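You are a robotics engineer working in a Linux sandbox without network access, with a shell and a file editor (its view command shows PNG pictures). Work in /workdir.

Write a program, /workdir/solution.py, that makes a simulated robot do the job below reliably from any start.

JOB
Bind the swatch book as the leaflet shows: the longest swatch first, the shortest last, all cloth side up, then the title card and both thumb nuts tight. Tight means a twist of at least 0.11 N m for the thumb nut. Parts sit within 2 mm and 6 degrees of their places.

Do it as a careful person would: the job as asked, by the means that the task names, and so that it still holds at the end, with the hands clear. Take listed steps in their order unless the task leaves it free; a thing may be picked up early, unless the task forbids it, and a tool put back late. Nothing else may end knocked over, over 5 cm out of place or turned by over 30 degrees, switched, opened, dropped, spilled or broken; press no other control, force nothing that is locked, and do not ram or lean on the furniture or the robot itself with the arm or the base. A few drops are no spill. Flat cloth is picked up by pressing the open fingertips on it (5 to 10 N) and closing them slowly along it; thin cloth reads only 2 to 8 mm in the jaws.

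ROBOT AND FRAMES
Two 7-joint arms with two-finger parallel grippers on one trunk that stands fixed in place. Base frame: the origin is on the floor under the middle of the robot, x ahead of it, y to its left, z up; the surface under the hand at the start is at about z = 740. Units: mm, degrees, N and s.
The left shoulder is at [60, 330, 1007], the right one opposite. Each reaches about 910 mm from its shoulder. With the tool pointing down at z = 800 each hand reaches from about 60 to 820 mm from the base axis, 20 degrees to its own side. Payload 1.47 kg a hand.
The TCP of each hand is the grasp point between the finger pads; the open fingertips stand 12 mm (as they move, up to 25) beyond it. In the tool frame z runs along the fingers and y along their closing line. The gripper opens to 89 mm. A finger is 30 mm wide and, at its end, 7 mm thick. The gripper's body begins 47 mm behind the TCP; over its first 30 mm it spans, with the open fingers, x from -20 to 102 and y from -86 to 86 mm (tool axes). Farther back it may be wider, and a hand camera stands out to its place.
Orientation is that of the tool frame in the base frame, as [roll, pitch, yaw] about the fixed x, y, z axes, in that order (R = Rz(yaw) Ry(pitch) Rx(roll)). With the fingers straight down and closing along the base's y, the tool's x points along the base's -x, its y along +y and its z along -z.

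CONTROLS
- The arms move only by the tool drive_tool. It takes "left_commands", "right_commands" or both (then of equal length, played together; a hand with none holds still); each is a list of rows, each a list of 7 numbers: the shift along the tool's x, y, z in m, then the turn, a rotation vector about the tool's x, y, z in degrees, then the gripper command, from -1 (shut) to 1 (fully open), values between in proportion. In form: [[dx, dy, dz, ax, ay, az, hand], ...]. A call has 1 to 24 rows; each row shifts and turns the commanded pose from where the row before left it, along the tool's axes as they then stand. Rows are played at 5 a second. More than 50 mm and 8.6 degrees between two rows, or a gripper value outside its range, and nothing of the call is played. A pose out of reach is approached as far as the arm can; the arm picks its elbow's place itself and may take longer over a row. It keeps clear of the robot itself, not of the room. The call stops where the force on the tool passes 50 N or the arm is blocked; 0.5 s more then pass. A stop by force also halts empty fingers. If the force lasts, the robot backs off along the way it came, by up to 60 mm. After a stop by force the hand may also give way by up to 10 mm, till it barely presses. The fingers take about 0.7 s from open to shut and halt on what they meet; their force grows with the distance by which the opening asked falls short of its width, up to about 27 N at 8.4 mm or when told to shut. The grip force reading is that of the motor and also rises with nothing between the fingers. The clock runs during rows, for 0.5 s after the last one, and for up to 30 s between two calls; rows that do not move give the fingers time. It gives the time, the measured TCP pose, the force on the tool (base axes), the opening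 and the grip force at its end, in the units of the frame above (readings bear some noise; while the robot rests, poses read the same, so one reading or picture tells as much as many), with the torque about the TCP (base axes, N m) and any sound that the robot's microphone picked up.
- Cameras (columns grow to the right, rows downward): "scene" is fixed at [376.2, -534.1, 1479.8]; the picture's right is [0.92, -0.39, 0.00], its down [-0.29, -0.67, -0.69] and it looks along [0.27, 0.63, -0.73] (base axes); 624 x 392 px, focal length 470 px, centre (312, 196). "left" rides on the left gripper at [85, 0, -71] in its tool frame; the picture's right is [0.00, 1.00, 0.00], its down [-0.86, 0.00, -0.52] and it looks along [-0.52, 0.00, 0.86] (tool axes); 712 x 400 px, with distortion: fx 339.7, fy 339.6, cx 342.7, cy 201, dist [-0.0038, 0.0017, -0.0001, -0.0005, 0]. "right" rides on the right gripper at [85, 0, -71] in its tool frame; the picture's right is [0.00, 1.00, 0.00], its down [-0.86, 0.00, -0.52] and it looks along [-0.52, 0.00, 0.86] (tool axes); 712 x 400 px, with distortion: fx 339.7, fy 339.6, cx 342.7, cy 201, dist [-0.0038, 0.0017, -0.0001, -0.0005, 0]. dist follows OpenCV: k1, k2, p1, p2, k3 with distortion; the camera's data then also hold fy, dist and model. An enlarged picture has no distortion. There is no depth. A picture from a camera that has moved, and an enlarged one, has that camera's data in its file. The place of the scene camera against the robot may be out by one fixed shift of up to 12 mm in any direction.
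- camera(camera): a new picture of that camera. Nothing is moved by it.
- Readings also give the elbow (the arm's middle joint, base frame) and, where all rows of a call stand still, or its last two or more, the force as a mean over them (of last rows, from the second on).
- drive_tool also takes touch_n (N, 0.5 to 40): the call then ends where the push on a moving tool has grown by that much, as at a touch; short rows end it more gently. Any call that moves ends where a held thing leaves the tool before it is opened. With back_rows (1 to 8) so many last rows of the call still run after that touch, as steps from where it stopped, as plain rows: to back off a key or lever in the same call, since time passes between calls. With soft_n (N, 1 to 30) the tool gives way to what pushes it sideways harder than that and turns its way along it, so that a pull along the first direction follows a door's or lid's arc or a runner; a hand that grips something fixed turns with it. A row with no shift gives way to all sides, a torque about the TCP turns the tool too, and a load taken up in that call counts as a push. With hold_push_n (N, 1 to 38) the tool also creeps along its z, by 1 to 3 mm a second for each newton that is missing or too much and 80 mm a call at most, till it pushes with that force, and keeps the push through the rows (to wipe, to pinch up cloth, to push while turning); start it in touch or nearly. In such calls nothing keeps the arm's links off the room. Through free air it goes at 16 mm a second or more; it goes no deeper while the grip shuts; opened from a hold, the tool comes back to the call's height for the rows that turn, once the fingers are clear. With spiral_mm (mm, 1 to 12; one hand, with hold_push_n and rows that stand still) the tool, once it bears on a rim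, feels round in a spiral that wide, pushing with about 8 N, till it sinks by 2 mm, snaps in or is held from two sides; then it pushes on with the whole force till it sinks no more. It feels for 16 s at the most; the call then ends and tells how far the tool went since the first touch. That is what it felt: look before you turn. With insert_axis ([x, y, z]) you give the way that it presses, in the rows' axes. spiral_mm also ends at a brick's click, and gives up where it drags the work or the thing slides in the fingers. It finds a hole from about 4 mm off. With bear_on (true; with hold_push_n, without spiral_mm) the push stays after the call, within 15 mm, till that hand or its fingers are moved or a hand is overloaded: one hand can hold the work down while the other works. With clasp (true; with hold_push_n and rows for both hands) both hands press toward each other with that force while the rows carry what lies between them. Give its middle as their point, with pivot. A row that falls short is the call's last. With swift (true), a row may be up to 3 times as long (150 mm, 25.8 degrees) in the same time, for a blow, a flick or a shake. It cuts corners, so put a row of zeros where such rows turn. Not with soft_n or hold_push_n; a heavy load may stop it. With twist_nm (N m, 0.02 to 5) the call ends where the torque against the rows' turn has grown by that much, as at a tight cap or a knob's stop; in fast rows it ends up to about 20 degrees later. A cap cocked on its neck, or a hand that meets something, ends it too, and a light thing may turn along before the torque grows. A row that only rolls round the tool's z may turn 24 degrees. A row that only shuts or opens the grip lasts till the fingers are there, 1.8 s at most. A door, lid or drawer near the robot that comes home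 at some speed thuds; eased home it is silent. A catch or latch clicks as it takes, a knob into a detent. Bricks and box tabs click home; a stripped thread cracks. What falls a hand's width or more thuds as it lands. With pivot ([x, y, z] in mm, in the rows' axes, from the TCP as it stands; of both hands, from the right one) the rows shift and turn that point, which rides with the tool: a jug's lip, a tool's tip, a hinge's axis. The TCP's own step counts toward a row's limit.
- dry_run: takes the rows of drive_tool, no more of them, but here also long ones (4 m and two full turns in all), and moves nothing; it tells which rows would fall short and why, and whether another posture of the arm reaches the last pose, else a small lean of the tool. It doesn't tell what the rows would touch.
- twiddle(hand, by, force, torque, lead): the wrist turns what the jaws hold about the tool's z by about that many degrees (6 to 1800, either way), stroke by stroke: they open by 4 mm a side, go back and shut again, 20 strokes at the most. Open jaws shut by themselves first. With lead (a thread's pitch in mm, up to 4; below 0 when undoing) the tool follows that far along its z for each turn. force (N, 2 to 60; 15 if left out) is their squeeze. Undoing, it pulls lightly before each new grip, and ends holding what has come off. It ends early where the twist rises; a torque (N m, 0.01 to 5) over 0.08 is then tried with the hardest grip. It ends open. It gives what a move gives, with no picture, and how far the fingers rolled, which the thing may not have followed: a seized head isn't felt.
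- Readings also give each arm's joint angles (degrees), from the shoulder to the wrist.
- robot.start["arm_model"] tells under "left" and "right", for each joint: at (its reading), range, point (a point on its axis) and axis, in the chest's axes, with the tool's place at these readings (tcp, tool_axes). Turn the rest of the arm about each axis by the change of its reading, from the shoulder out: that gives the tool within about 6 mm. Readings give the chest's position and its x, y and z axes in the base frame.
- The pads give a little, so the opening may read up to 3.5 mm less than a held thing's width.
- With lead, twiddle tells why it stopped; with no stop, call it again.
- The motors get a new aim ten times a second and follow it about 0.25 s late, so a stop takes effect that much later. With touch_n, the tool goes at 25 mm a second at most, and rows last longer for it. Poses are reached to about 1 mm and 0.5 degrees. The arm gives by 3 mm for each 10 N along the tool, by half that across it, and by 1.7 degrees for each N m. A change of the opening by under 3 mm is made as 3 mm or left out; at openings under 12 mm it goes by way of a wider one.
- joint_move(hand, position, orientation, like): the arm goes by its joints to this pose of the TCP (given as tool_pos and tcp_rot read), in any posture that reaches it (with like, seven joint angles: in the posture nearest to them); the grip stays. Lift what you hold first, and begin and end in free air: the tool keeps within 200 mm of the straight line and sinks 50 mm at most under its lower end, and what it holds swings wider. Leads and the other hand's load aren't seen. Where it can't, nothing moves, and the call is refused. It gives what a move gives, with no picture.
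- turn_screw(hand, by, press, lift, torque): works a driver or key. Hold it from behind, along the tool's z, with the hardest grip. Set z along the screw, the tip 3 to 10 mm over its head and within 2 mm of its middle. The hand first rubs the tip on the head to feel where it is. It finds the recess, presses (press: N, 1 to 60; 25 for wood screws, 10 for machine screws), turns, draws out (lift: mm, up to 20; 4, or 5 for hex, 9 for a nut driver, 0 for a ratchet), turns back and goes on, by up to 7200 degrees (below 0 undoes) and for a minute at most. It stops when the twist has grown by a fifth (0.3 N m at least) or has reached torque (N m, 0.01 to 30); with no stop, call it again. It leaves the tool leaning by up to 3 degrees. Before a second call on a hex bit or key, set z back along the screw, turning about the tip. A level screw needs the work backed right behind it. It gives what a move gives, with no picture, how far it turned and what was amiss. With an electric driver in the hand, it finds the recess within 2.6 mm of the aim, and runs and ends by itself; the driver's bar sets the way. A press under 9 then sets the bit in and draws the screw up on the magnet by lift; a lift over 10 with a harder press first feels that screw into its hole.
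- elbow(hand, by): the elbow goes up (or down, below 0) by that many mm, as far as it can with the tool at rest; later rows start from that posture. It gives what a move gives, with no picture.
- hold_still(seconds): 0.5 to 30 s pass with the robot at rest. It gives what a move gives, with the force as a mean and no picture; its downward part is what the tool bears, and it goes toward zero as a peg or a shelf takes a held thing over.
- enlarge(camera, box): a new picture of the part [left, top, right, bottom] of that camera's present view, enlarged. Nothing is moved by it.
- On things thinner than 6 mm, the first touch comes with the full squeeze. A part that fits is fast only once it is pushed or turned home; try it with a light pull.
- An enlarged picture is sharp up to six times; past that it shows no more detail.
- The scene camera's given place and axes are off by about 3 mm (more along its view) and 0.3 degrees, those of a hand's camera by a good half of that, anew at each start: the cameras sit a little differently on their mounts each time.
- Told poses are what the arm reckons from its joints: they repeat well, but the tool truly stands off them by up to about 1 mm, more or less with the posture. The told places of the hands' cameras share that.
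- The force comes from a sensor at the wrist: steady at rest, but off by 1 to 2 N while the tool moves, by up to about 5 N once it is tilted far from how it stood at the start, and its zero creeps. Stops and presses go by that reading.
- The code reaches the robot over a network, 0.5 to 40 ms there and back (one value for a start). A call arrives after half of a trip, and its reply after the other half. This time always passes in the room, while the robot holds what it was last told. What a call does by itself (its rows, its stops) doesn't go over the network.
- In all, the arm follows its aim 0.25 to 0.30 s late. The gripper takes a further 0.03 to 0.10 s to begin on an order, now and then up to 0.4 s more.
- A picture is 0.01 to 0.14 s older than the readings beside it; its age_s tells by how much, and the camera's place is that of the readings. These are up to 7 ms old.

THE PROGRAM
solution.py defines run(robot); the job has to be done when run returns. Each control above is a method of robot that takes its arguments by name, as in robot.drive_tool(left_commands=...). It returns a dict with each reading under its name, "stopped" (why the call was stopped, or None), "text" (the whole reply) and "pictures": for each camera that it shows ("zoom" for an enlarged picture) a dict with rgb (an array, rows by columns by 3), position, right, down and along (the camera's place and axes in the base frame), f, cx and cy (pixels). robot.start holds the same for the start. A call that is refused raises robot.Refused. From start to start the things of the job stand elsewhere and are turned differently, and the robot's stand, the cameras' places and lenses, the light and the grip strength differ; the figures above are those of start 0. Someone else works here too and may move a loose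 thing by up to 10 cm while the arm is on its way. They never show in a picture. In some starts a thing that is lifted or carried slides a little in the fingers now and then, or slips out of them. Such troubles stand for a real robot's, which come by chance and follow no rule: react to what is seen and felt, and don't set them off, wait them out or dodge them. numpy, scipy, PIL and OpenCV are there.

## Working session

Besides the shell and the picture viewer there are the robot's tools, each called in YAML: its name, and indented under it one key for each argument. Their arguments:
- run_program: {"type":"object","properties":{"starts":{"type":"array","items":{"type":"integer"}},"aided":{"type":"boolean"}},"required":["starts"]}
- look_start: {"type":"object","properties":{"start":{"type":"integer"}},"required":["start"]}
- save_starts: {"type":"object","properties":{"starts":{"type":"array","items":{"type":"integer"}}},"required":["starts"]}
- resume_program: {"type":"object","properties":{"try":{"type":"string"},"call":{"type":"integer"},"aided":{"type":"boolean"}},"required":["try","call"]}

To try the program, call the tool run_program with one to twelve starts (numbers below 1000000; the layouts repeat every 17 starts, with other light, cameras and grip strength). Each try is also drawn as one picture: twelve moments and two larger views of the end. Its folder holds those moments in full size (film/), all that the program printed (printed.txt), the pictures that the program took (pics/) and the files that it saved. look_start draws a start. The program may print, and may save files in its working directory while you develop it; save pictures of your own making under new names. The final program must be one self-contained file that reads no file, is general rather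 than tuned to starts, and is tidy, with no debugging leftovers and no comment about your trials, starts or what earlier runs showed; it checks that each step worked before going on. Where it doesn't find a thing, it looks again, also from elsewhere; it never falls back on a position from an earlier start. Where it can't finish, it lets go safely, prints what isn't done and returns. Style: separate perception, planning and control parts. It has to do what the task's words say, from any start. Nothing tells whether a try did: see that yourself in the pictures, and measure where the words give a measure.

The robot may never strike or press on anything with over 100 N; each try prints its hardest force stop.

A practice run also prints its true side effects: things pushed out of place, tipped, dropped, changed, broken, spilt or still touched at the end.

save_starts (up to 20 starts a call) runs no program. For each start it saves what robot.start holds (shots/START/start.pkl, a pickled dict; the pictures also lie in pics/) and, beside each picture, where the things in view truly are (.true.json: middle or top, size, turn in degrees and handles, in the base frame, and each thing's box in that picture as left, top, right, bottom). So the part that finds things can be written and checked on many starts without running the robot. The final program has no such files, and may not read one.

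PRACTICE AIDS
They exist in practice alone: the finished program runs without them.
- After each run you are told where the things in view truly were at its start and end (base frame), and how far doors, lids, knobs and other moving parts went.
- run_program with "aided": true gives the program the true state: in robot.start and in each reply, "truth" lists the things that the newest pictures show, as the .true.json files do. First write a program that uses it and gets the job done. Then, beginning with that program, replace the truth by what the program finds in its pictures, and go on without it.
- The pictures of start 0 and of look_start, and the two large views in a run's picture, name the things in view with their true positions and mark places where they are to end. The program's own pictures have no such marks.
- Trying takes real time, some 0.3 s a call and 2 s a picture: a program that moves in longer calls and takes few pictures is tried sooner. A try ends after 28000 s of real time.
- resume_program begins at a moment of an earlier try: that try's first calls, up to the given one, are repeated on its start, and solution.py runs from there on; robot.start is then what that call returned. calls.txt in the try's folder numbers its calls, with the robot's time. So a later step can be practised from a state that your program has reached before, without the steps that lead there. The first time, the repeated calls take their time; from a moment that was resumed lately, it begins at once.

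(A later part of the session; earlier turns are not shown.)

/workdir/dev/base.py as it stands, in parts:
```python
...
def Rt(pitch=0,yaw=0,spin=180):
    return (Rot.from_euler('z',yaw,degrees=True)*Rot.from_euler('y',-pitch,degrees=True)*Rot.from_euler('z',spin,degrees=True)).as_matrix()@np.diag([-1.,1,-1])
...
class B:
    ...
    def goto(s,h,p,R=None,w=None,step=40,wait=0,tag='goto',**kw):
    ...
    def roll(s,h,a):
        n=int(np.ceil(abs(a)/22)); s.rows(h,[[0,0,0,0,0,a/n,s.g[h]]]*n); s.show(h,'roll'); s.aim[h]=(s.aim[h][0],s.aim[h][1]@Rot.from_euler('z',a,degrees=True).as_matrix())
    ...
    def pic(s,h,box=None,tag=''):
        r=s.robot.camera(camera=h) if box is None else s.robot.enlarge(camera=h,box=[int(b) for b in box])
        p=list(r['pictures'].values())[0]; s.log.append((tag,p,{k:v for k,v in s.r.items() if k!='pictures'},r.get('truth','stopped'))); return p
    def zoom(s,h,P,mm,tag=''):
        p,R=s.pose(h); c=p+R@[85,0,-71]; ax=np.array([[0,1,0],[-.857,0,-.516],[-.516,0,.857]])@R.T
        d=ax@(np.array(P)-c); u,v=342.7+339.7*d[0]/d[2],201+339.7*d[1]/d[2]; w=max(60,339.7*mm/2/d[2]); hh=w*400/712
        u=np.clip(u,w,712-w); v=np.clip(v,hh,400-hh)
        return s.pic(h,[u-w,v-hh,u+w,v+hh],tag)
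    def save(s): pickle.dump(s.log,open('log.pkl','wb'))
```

View /workdir/pics/m.png

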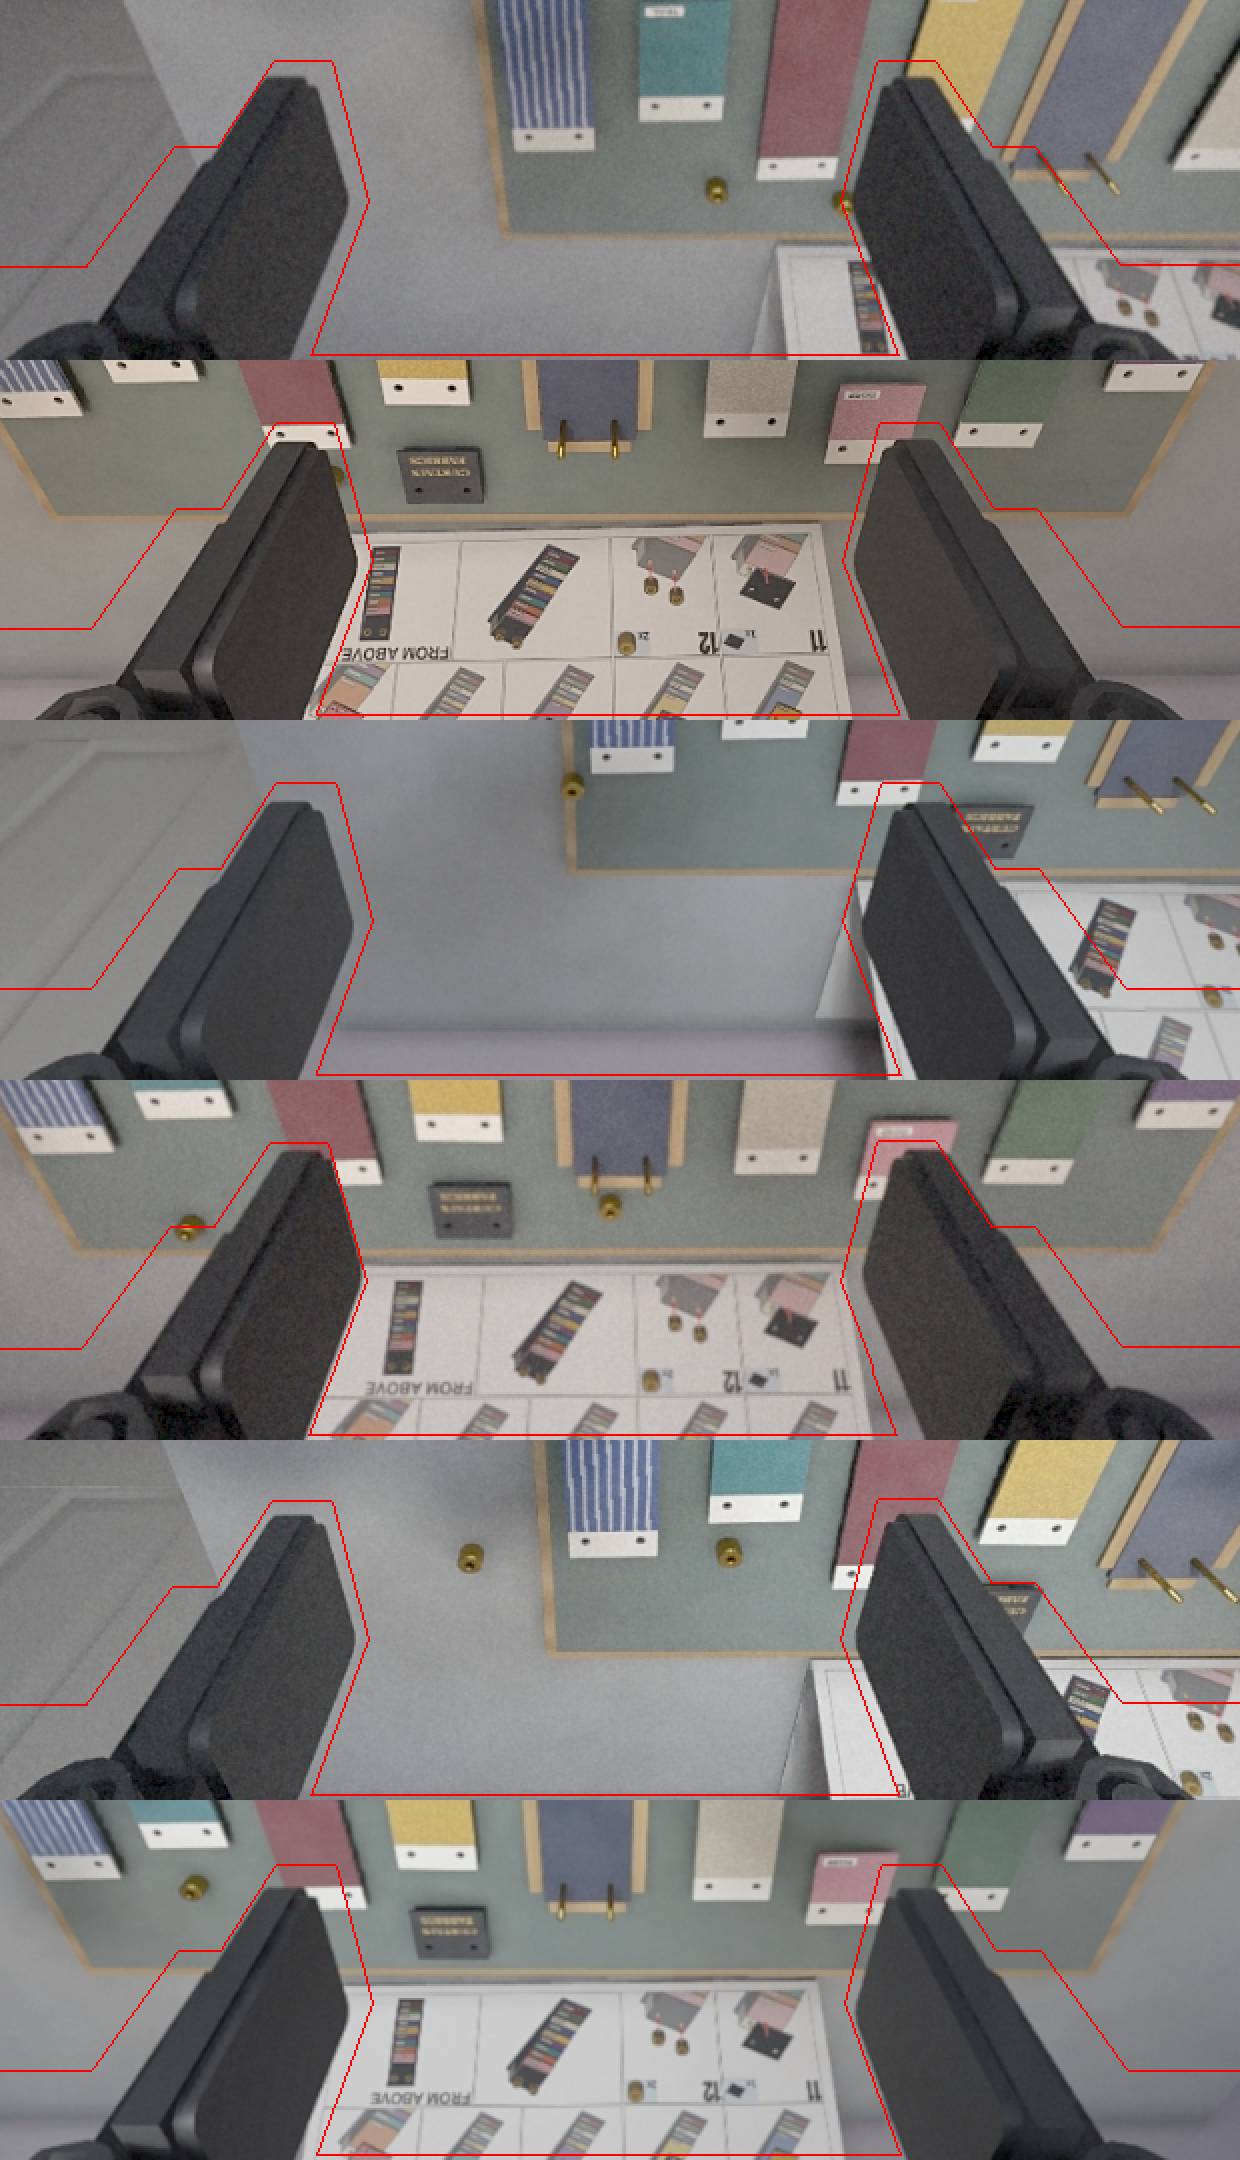

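```bash
cd /workdir; cat > dev/e4.py <<'EOF'
def run(robot):
    b=B(robot)
    T={t['name']:np.array(t['centre']) for t in robot.start['truth']}
    bk=T['book back']; off=bk-[628,134,770]
    b.roll('left',-180); b.roll('right',180)
    b.goto('left',[330,500,1000],Rt(0)); b.goto('right',[330,-500,1000],Rt(0))
    for h,ys in (('left',(550,270)),('right',(-290,-10))):
        for p,lean in (([430,ys[0],980],20),([620,ys[0],980],20),([690,ys[0],980],35),([690,ys[1],980],35),([620,ys[1],980],20),([430,ys[1],980],20)):
            b.goto(h,p,Rt(lean),wait=1); b.pic(h,tag='survey '+h)
        P=np.array([604,334.5,760.] if h=='left' else [659,-155.7,760.])+off
        for lean,yaw in ((0,0),(0,90),(0,-90),(0,130),(0,-130),(20,0),(-15,0)):
            R=Rt(lean,yaw); b.goto(h,P-R@[30,0,50],Rt(0),tag='mid')
            b.goto(h,P-R@[30,0,50],R,wait=2); b.zoom(h,P,110,'cal '+h)
        b.goto(h,P+[0,0,100],Rt(0))
        if h=='left':
            P=np.array([715,134,790.])+off
            for lean,yaw,x in ((0,0,0),(0,0,55),(20,0,40),(0,90,0)):
                R=Rt(lean,yaw); b.goto(h,P-R@[x,0,35],R,wait=2); b.zoom(h,P,90,'posts')
        b.goto(h,[430,np.sign(ys[0])*300,1000],Rt(0))
        b.goto(h,[330,np.sign(ys[0])*500,1000],Rt(0))
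    b.save()
EOF
cat dev/base.py dev/e4.py > solution.py
```

```text
(no output)
```

run_program:
  starts: [1,2,7,11]
  aided: true

```text
start 1: the program ran to its end; ended at 125 s after 84 calls; force stops 0; side effects: none; picture: runs/008_start1/film.png
truly, at the start (base frame, mm): red swatch middle [584.0, -68.0, 758.0], turned -88.0 degrees; green swatch middle [592.0, 426.0, 758.0], turned -91.0 degrees; cream swatch middle [590.0, 244.0, 758.0], turned -89.0 degrees; blue swatch middle [578.0, -247.0, 758.0], turned -88.0 degrees; yellow swatch middle [576.0, 25.0, 758.0], turned -91.0 degrees; purple swatch middle [574.0, 514.0, 758.0], turned -89.0 degrees; teal swatch middle [572.0, -157.0, 758.0], turned -88.0 degrees; orange swatch middle [525.0, 335.0, 758.0], turned -91.0 degrees; pink swatch middle [663.0, 334.0, 758.0], turned -89.0 degrees; title card middle [712.0, 24.0, 758.0], turned -90.0 degrees; thumb nut middle [800.0, -172.0, 747.0], turned -8.0 degrees; thumb nut middle [716.0, -60.0, 756.0], turned -53.0 degrees; book back middle [578.0, 134.0, 770.0], turned -90.0 degrees; swatch work board middle [609.0, 134.0, 748.0], turned -90.0 degrees
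truly, at the end (base frame, mm): red swatch middle [584.0, -68.0, 758.0], turned -88.0 degrees; green swatch middle [592.0, 426.0, 758.0], turned -91.0 degrees; cream swatch middle [590.0, 244.0, 758.0], turned -89.0 degrees; blue swatch middle [578.0, -247.0, 758.0], turned -88.0 degrees; yellow swatch middle [576.0, 25.0, 758.0], turned -91.0 degrees; purple swatch middle [574.0, 514.0, 758.0], turned -89.0 degrees; teal swatch middle [572.0, -157.0, 758.0], turned -88.0 degrees; orange swatch middle [525.0, 335.0, 758.0], turned -91.0 degrees; title card middle [712.0, 24.0, 758.0], turned -90.0 degrees; thumb nut middle [800.0, -172.0, 747.0], turned -8.0 degrees; thumb nut middle [716.0, -60.0, 756.0], turned -53.0 degrees

goto [ 609.  -185.7  810. ] 89.9 [608.4, -186.4, 809.8] [179.9, 0.2, 90.1] F [0.0, 0.0, -0.1] T [0.0, 0.0, -0.01] w 88.9 0.0 q [27.5, 30.2, -14.4, 104.1, 9.5, 46.9, -81.6]  []
mid [ 609.  -125.7  810. ] 92.9 [609.1, -126.4, 810.0] [-179.8, 0.1, -0.1] F [-0.2, -0.3, 0.2] T [0.02, -0.02, 0.0] w 88.9 0.1 q [46.1, 36.8, -30.7, 98.1, 23.3, 51.6, 5.7]  []
goto [ 609.  -125.7  810. ] 96.2 [608.8, -126.4, 809.5] [179.8, 0.1, -90.1] F [-0.2, 0.0, 0.0] T [0.01, -0.02, -0.01] w 88.9 0.1 q [57.6, 43.0, -46.1, 97.0, 36.4, 56.2, 88.1]  []
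mid [ 628.3 -178.7  810. ] 99.3 [628.0, -179.5, 810.2] [179.9, 0.1, 0.1] F [-0.1, -0.1, -0.1] T [0.01, 0.01, 0.0] w 88.9 0.1 q [39.7, 36.9, -29.7, 97.5, 22.3, 51.7, 0.8]  []
goto [ 628.3 -178.7  810. ] 103.7 [628.3, -179.6, 809.7] [-179.8, 0.0, 130.0] F [-0.2, 0.1, -0.2] T [-0.01, -0.04, 0.0] w 88.9 0.1 q [19.6, 33.2, -5.6, 98.2, 4.0, 49.0, -117.7]  []
mid [ 628.3 -132.7  810. ] 107.7 [628.3, -133.6, 809.9] [-179.8, 0.1, -0.3] F [-0.3, -0.1, -0.1] T [0.02, -0.05, -0.01] w 88.9 0.1 q [42.8, 39.3, -29.5, 93.6, 23.2, 53.2, 5.1]  []
goto [ 628.3 -132.7  810. ] 112.0 [628.1, -133.1, 810.2] [-180.0, 0.1, -129.9] F [-0.3, -0.2, -0.2] T [0.03, -0.03, -0.01] w 88.9 0.0 q [58.5, 49.0, -51.9, 92.1, 43.0, 60.6, 124.0]  []
mid [ 563.7 -155.7  796.7] 116.1 [563.0, -156.9, 796.4] [179.9, -0.2, 0.0] F [-0.2, -0.3, -0.1] T [0.05, -0.02, 0.0] w 88.9 0.0 q [49.2, 29.4, -32.3, 113.0, 22.1, 43.6, 4.0]  []
goto [ 563.7 -155.7  796.7] 117.7 [563.2, -156.8, 796.3] [179.9, -19.8, 0.0] F [-0.2, -0.3, -0.1] T [0.05, -0.03, 0.0] w 88.9 0.1 q [57.5, 24.1, -34.6, 130.6, 21.1, 12.2, 7.5]  []
mid [ 593.  -155.7  816.1] 118.9 [592.5, -156.2, 815.0] [179.8, -0.1, 0.1] F [-0.1, -0.1, 0.1] T [0.01, -0.02, -0.01] w 88.9 0.0 q [47.5, 32.3, -33.3, 105.2, 22.5, 49.2, 3.2]  []
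goto [ 593.  -155.7  816.1] 120.2 [592.5, -156.6, 815.5] [179.9, 15.0, 0.1] F [-0.1, -0.4, -0.3] T [0.05, -0.01, -0.02] w 88.9 0.0 q [38.4, 42.1, -29.5, 85.8, 23.6, 73.2, 2.7]  []
goto [ 609.  -155.7  860. ] 121.3 [608.2, -156.6, 859.0] [-179.9, 0.3, 0.2] F [0.0, -0.4, -0.1] T [0.06, 0.0, -0.01] w 88.9 0.1 q [45.6, 30.8, -33.4, 98.9, 20.0, 56.6, 4.5]  []
goto [ 430. -300. 1000.] 123.4 [429.8, -300.9, 999.8] [-180.0, -0.1, 0.1] F [0.0, -0.2, -0.2] T [0.04, 0.0, -0.01] w 88.9 0.1 q [48.6, -26.4, -37.7, 131.3, -16.7, 70.9, 19.4]  []
goto [ 330. -500. 1000.] 125.3 [329.3, -500.4, 999.5] [-179.9, 0.0, 0.0] F [0.1, 0.0, 0.0] T [0.0, 0.02, -0.01] w 88.9 0.0 q [29.6, -49.6, -46.0, 137.8, -33.4, 82.9, 0.5]  []

start 2: the program ran to its end; ended at 128 s after 84 calls; force stops 0; side effects: none; picture: runs/008_start2/film.png
truly, at the start (base frame, mm): red swatch middle [584.0, -68.0, 758.0], turned -88.0 degrees; green swatch middle [592.0, 426.0, 758.0], turned -91.0 degrees; cream swatch middle [590.0, 244.0, 758.0], turned -89.0 degrees; blue swatch middle [578.0, -247.0, 758.0], turned -88.0 degrees; yellow swatch middle [576.0, 25.0, 758.0], turned -91.0 degrees; purple swatch middle [574.0, 514.0, 758.0], turned -89.0 degrees; teal swatch middle [572.0, -157.0, 758.0], turned -88.0 degrees; orange swatch middle [525.0, 335.0, 758.0], turned -91.0 degrees; pink swatch middle [663.0, 334.0, 758.0], turned -89.0 degrees; title card middle [712.0, 24.0, 758.0], turned -90.0 degrees; thumb nut middle [669.0, -289.0, 756.0], turned -101.0 degrees; thumb nut middle [587.0, -295.0, 756.0], turned -107.0 degrees; book back middle [578.0, 134.0, 770.0], turned -90.0 degrees; swatch work board middle [609.0, 134.0, 748.0], turned -90.0 degrees
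truly, at the end (base frame, mm): red swatch middle [584.0, -68.0, 758.0], turned -88.0 degrees; green swatch middle [592.0, 426.0, 758.0], turned -91.0 degrees; cream swatch middle [590.0, 244.0, 758.0], turned -89.0 degrees; blue swatch middle [578.0, -247.0, 758.0], turned -88.0 degrees; yellow swatch middle [576.0, 25.0, 758.0], turned -91.0 degrees; purple swatch middle [574.0, 514.0, 758.0], turned -89.0 degrees; teal swatch middle [572.0, -157.0, 758.0], turned -88.0 degrees; orange swatch middle [525.0, 335.0, 758.0], turned -91.0 degrees; pink swatch middle [663.0, 334.0, 758.0], turned -89.0 degrees; title card middle [712.0, 24.0, 758.0], turned -90.0 degrees; thumb nut middle [669.0, -289.0, 756.0], turned -101.0 degrees; thumb nut middle [587.0, -295.0, 756.0], turned -107.0 degrees
 -185.7  810. ] 91.6 [609.2, -185.5, 810.3] [-179.9, 0.1, 90.0] F [-0.1, 0.5, 0.1] T [-0.07, -0.01, 0.0] w 88.8 0.1 q [37.6, 32.4, -26.0, 103.4, 18.2, 48.6, -87.2]  []
mid [ 609.  -125.7  810. ] 94.6 [608.7, -124.9, 810.3] [180.0, -0.1, -0.3] F [0.0, 0.2, 0.0] T [-0.04, -0.01, -0.01] w 88.8 0.1 q [54.5, 40.7, -41.4, 97.5, 32.0, 54.2, 1.0]  []
goto [ 609.  -125.7  810. ] 98.0 [608.6, -125.2, 810.2] [-180.0, 0.0, -89.9] F [-0.4, 0.1, -0.2] T [-0.04, -0.07, 0.0] w 88.8 0.0 q [64.3, 49.0, -56.1, 96.2, 45.9, 60.7, 83.0]  []
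mid [ 628.3 -178.7  810. ] 101.1 [628.0, -178.6, 810.4] [179.8, 0.0, 0.0] F [-0.3, 0.0, 0.0] T [-0.01, -0.04, 0.01] w 88.8 0.0 q [49.0, 41.3, -41.8, 96.7, 32.3, 54.7, -4.9]  []
goto [ 628.3 -178.7  810. ] 105.5 [628.1, -178.2, 810.1] [179.9, 0.1, 130.1] F [-0.1, 0.6, -0.4] T [-0.09, -0.02, 0.0] w 88.8 0.0 q [29.4, 34.1, -16.9, 98.3, 12.3, 49.3, -122.9]  []
mid [ 628.3 -132.7  810. ] 109.5 [628.2, -133.1, 809.4] [-180.0, 0.0, -0.4] F [0.0, 0.5, 0.1] T [-0.09, -0.01, 0.0] w 88.8 0.0 q [51.2, 43.4, -40.7, 92.9, 32.6, 56.2, 0.0]  []
goto [ 628.3 -132.7  810. ] 113.9 [627.7, -132.4, 810.0] [-179.9, 0.1, -130.0] F [-0.3, 0.2, 0.0] T [-0.05, -0.04, 0.01] w 88.8 0.0 q [63.3, 54.9, -60.6, 91.2, 51.5, 65.5, 120.3]  []
mid [ 563.7 -155.7  796.7] 117.9 [563.5, -155.7, 796.1] [-179.9, 0.1, 0.1] F [-0.3, 0.2, -0.2] T [-0.04, -0.05, 0.0] w 88.8 0.1 q [59.0, 33.9, -43.6, 111.8, 31.9, 47.0, -2.5]  []
goto [ 563.7 -155.7  796.7] 119.5 [563.0, -155.7, 796.1] [179.9, -20.2, 0.0] F [-0.8, 0.3, -0.4] T [-0.05, -0.14, -0.01] w 88.8 0.0 q [67.4, 27.9, -43.2, 129.4, 36.6, 14.3, -3.9]  []
mid [ 593.  -155.7  816.1] 120.8 [592.5, -155.1, 815.7] [179.9, -0.1, 0.0] F [-0.2, 0.1, 0.1] T [-0.03, -0.03, 0.0] w 88.8 0.0 q [56.3, 36.4, -44.1, 104.4, 31.5, 52.1, -2.2]  []
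goto [ 593.  -155.7  816.1] 122.2 [592.8, -155.8, 815.5] [-180.0, 15.0, 0.0] F [0.1, -0.1, -0.4] T [0.0, 0.03, -0.02] w 88.8 0.0 q [44.9, 45.4, -39.2, 85.2, 30.8, 75.7, -1.3]  []
goto [ 609.  -155.7  860. ] 123.3 [608.4, -156.0, 859.7] [-179.9, 0.1, 0.0] F [-0.5, -0.1, 0.2] T [0.0, -0.07, -0.01] w 88.8 0.1 q [54.3, 34.5, -44.4, 98.6, 27.8, 58.5, -0.1]  []
goto [ 430. -300. 1000.] 125.4 [429.3, -300.5, 999.5] [-179.9, -0.1, 0.0] F [0.0, 0.1, -0.4] T [-0.04, -0.01, 0.0] w 88.8 0.1 q [60.2, -31.5, -46.4, 130.9, -23.2, 73.3, 25.4]  []
goto [ 330. -500. 1000.] 128.0 [330.0, -498.9, 1000.3] [-180.0, 0.0, 0.1] F [-0.3, 0.1, 0.1] T [-0.03, -0.04, -0.01] w 88.8 0.1 q [38.4, -56.8, -49.3, 136.7, -39.4, 88.6, 7.0]  []

start 7: the program ran to its end; ended at 133 s after 84 calls; force stops 0; side effects: none; picture: runs/008_start7/film.png
truly, at the start (base frame, mm): red swatch middle [634.0, -18.0, 758.0], turned -88.0 degrees; green swatch middle [642.0, 476.0, 758.0], turned -91.0 degrees; cream swatch middle [640.0, 294.0, 758.0], turned -89.0 degrees; blue swatch middle [628.0, -197.0, 758.0], turned -88.0 degrees; yellow swatch middle [626.0, 75.0, 758.0], turned -91.0 degrees; purple swatch middle [624.0, 564.0, 758.0], turned -89.0 degrees; teal swatch middle [622.0, -107.0, 758.0], turned -88.0 degrees; orange swatch middle [575.0, 385.0, 758.0], turned -91.0 degrees; pink swatch middle [713.0, 384.0, 758.0], turned -89.0 degrees; title card middle [762.0, 74.0, 758.0], turned -90.0 degrees; thumb nut middle [480.0, 20.0, 748.0], turned 96.0 degrees; thumb nut middle [769.0, -86.0, 756.0], turned 36.0 degrees; book back middle [628.0, 184.0, 770.0], turned -90.0 degrees; swatch work board middle [659.0, 184.0, 748.0], turned -90.0 degrees
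truly, at the end (base frame, mm): red swatch middle [634.0, -18.0, 758.0], turned -88.0 degrees; green swatch middle [642.0, 476.0, 758.0], turned -91.0 degrees; cream swatch middle [640.0, 294.0, 758.0], turned -89.0 degrees; blue swatch middle [628.0, -197.0, 758.0], turned -88.0 degrees; yellow swatch middle [626.0, 75.0, 758.0], turned -91.0 degrees; purple swatch middle [624.0, 564.0, 758.0], turned -89.0 degrees; teal swatch middle [622.0, -107.0, 758.0], turned -88.0 degrees; orange swatch middle [575.0, 385.0, 758.0], turned -91.0 degrees; pink swatch middle [713.0, 384.0, 758.0], turned -89.0 degrees; thumb nut middle [480.0, 20.0, 748.0], turned 96.0 degrees
.3, 44.9, -29.1, 84.0, 24.0, 57.6, 4.3]  []
goto [ 659.  -135.7  810. ] 96.5 [659.5, -136.4, 810.3] [-180.0, 0.0, 89.9] F [0.1, -0.1, 0.0] T [0.01, 0.01, 0.0] w 88.7 0.0 q [27.9, 41.6, -13.2, 84.9, 10.6, 54.8, -78.1]  []
mid [659.  -75.7 810. ] 99.5 [659.2, -75.7, 810.5] [-179.9, 0.0, 0.0] F [0.2, 0.0, -0.2] T [0.0, 0.03, 0.0] w 88.7 0.2 q [42.5, 48.9, -28.6, 76.8, 24.6, 60.4, 10.0]  []
goto [659.  -75.7 810. ] 102.9 [659.3, -76.2, 810.1] [-180.0, 0.1, -90.1] F [0.2, -0.1, 0.1] T [0.01, 0.02, 0.0] w 88.7 0.0 q [50.9, 54.0, -43.1, 75.8, 37.8, 64.6, 93.8]  []
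mid [ 678.3 -128.7  810. ] 105.9 [678.3, -129.6, 810.2] [179.7, 0.0, 0.0] F [0.0, -0.1, 0.3] T [0.02, -0.01, 0.0] w 88.7 0.1 q [37.1, 48.7, -27.9, 76.9, 23.6, 60.3, 5.6]  []
goto [ 678.3 -128.7  810. ] 110.3 [679.0, -129.0, 810.0] [179.8, 0.1, 130.0] F [0.0, -0.2, 0.2] T [0.03, -0.01, 0.01] w 88.7 0.0 q [20.9, 45.1, -4.2, 77.8, 3.5, 57.0, -113.9]  []
mid [678.3 -82.7 810. ] 114.5 [678.9, -84.1, 810.1] [-180.0, 0.0, -0.3] F [0.3, -0.7, 0.0] T [0.1, 0.03, 0.0] w 88.7 0.0 q [39.2, 52.2, -27.8, 70.5, 24.5, 63.0, 9.9]  []
goto [678.3 -82.7 810. ] 118.8 [679.4, -83.4, 809.8] [179.9, 0.1, -130.3] F [0.1, -0.1, 0.1] T [0.02, 0.0, -0.01] w 88.7 0.1 q [49.9, 59.8, -48.7, 68.9, 44.0, 69.5, 131.7]  []
mid [ 613.7 -105.7  796.7] 122.8 [614.0, -106.3, 796.2] [-180.0, 0.1, -0.1] F [0.3, -0.2, 0.3] T [0.04, 0.04, 0.0] w 88.7 0.1 q [46.3, 40.2, -29.6, 94.9, 24.1, 51.5, 7.3]  []
goto [ 613.7 -105.7  796.7] 124.4 [614.1, -106.3, 796.4] [-179.8, -19.8, 0.0] F [0.1, -0.1, 0.1] T [0.02, 0.0, 0.01] w 88.7 0.1 q [55.9, 33.8, -32.6, 115.0, 23.8, 19.4, 9.2]  []
mid [ 643.  -105.7  816.1] 125.6 [643.3, -106.4, 815.5] [-179.9, -0.1, 0.1] F [-0.1, 0.2, 0.2] T [-0.02, -0.03, 0.0] w 88.7 0.1 q [42.6, 42.9, -28.6, 86.2, 23.0, 56.6, 7.6]  []
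goto [ 643.  -105.7  816.1] 127.0 [643.0, -106.2, 815.7] [179.9, 14.9, 0.2] F [0.2, 0.0, 0.0] T [0.0, 0.03, 0.0] w 88.7 0.0 q [32.3, 55.6, -24.2, 60.0, 23.8, 83.0, 9.0]  []
goto [ 659.  -105.7  860. ] 128.0 [659.0, -107.0, 858.5] [-179.9, 0.1, 0.0] F [0.0, -0.6, -0.4] T [0.07, -0.01, -0.01] w 88.7 0.0 q [41.6, 43.0, -30.5, 78.9, 22.7, 64.2, 8.0]  []
goto [ 430. -300. 1000.] 131.1 [431.5, -300.0, 1000.6] [179.9, -0.1, 0.0] F [0.5, -0.3, -0.1] T [0.04, 0.05, 0.0] w 88.7 0.0 q [48.3, -25.9, -37.4, 130.9, -16.4, 70.9, 19.3]  []
goto [ 330. -500. 1000.] 132.9 [330.5, -499.6, 999.9] [-179.9, -0.2, 0.0] F [-0.1, 0.0, 0.0] T [0.01, -0.02, 0.0] w 88.7 0.1 q [29.3, -49.3, -45.8, 137.8, -33.1, 82.5, 0.3]  []

start 11: the program ran to its end; ended at 130 s after 84 calls; force stops 0; side effects: none; picture: runs/008_start11/film.png
truly, at the start (base frame, mm): red swatch middle [584.0, -18.0, 758.0], turned -88.0 degrees; green swatch middle [592.0, 476.0, 758.0], turned -91.0 degrees; cream swatch middle [590.0, 294.0, 758.0], turned -89.0 degrees; blue swatch middle [578.0, -197.0, 758.0], turned -88.0 degrees; yellow swatch middle [576.0, 75.0, 758.0], turned -91.0 degrees; purple swatch middle [574.0, 564.0, 758.0], turned -89.0 degrees; teal swatch middle [572.0, -107.0, 758.0], turned -88.0 degrees; orange swatch middle [525.0, 385.0, 758.0], turned -91.0 degrees; pink swatch middle [663.0, 384.0, 758.0], turned -89.0 degrees; title card middle [712.0, 74.0, 758.0], turned -90.0 degrees; thumb nut middle [747.0, -141.0, 756.0], turned -70.0 degrees; thumb nut middle [817.0, -147.0, 747.0], turned -62.0 degrees; book back middle [578.0, 184.0, 770.0], turned -90.0 degrees; swatch work board middle [609.0, 184.0, 748.0], turned -90.0 degrees
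truly, at the end (base frame, mm): red swatch middle [584.0, -18.0, 758.0], turned -88.0 degrees; green swatch middle [592.0, 476.0, 758.0], turned -91.0 degrees; cream swatch middle [590.0, 294.0, 758.0], turned -89.0 degrees; blue swatch middle [578.0, -197.0, 758.0], turned -88.0 degrees; yellow swatch middle [576.0, 75.0, 758.0], turned -91.0 degrees; purple swatch middle [574.0, 564.0, 758.0], turned -89.0 degrees; teal swatch middle [572.0, -107.0, 758.0], turned -88.0 degrees; orange swatch middle [525.0, 385.0, 758.0], turned -91.0 degrees; pink swatch middle [663.0, 384.0, 758.0], turned -89.0 degrees
50.4, 31.9]  []
goto [ 609.  -135.7  810. ] 94.7 [608.3, -136.1, 810.0] [179.9, 0.0, 89.8] F [-0.2, 0.0, 0.0] T [0.01, -0.01, 0.01] w 88.8 0.2 q [-16.1, 40.7, 43.0, 98.6, -33.3, 54.2, -49.6]  []
mid [609.  -75.7 810. ] 97.6 [608.7, -76.3, 809.8] [180.0, 0.2, -0.2] F [-0.2, -0.4, 0.1] T [0.07, -0.03, 0.01] w 88.8 0.0 q [3.6, 39.2, 26.3, 92.6, -20.3, 53.3, 37.4]  []
goto [609.  -75.7 810. ] 100.9 [609.1, -76.5, 809.8] [179.9, 0.2, -90.1] F [-0.2, -0.2, -0.1] T [0.04, -0.02, 0.01] w 88.8 0.0 q [16.8, 36.4, 9.7, 93.2, -7.1, 51.1, 119.1]  []
mid [ 628.3 -128.7  810. ] 104.0 [628.1, -129.4, 810.0] [-179.8, 0.1, 0.1] F [-0.1, 0.1, -0.3] T [0.01, -0.01, 0.02] w 88.8 0.1 q [-1.8, 38.6, 26.2, 93.4, -20.0, 52.7, 31.5]  []
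goto [ 628.3 -128.7  810. ] 108.3 [628.3, -129.5, 809.6] [180.0, -0.1, 129.9] F [-0.1, 0.1, -0.1] T [0.0, -0.01, 0.0] w 88.8 0.1 q [-17.5, 47.2, 48.1, 91.8, -39.4, 59.2, -87.4]  []
mid [628.3 -82.7 810. ] 112.3 [627.8, -83.4, 810.0] [-179.9, 0.2, -0.3] F [-0.1, -0.1, 0.0] T [0.03, 0.0, 0.01] w 88.8 0.1 q [3.5, 41.8, 25.8, 87.9, -20.5, 55.1, 35.7]  []
goto [628.3 -82.7 810. ] 116.6 [627.8, -83.4, 809.6] [179.9, 0.1, -130.1] F [-0.1, -0.1, -0.2] T [0.03, -0.02, 0.01] w 88.8 0.1 q [22.9, 38.6, 0.6, 88.9, -0.4, 52.4, 153.7]  []
mid [ 563.7 -105.7  796.7] 120.5 [563.5, -106.2, 796.1] [-180.0, -0.2, -0.1] F [-0.1, 0.0, -0.1] T [0.01, -0.01, 0.01] w 88.8 0.0 q [0.9, 30.8, 25.3, 108.5, -18.3, 44.5, 36.4]  []
goto [ 563.7 -105.7  796.7] 122.0 [563.5, -106.7, 796.0] [179.9, -19.9, -0.1] F [-0.1, -0.1, -0.1] T [0.01, -0.01, 0.02] w 88.8 0.1 q [11.5, 22.9, 12.1, 124.1, -40.1, 19.0, 58.6]  []
mid [ 593.  -105.7  816.1] 123.3 [592.7, -106.7, 814.8] [-179.9, 0.0, -0.1] F [0.1, -0.2, -0.2] T [0.03, 0.01, 0.01] w 88.8 0.1 q [0.2, 33.6, 26.1, 100.6, -18.4, 50.0, 34.6]  []
goto [ 593.  -105.7  816.1] 124.6 [592.4, -106.4, 815.3] [179.7, 15.2, -0.2] F [0.0, 0.0, -0.1] T [0.01, 0.01, 0.0] w 88.8 0.1 q [2.0, 44.7, 26.5, 80.7, -13.0, 72.7, 29.5]  []
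goto [ 609.  -105.7  860. ] 125.7 [608.4, -106.4, 859.5] [-180.0, 0.4, -0.1] F [-0.2, 0.2, 0.0] T [-0.01, -0.02, 0.02] w 88.8 0.0 q [0.6, 32.5, 26.4, 94.0, -16.2, 57.7, 32.4]  []
goto [ 430. -300. 1000.] 128.0 [429.4, -300.9, 999.5] [179.9, -0.1, -0.1] F [-0.2, 0.0, -0.3] T [0.0, -0.02, 0.01] w 88.8 0.0 q [-16.3, -21.6, 18.4, 131.9, 7.0, 68.8, -1.6]  []
goto [ 330. -500. 1000.] 129.9 [328.5, -500.7, 999.8] [179.9, 0.0, -0.1] F [0.1, 0.0, 0.0] T [0.03, 0.02, 0.02] w 88.8 0.1 q [-28.0, -31.3, -3.6, 140.3, -2.1, 71.0, -30.2]  []
```

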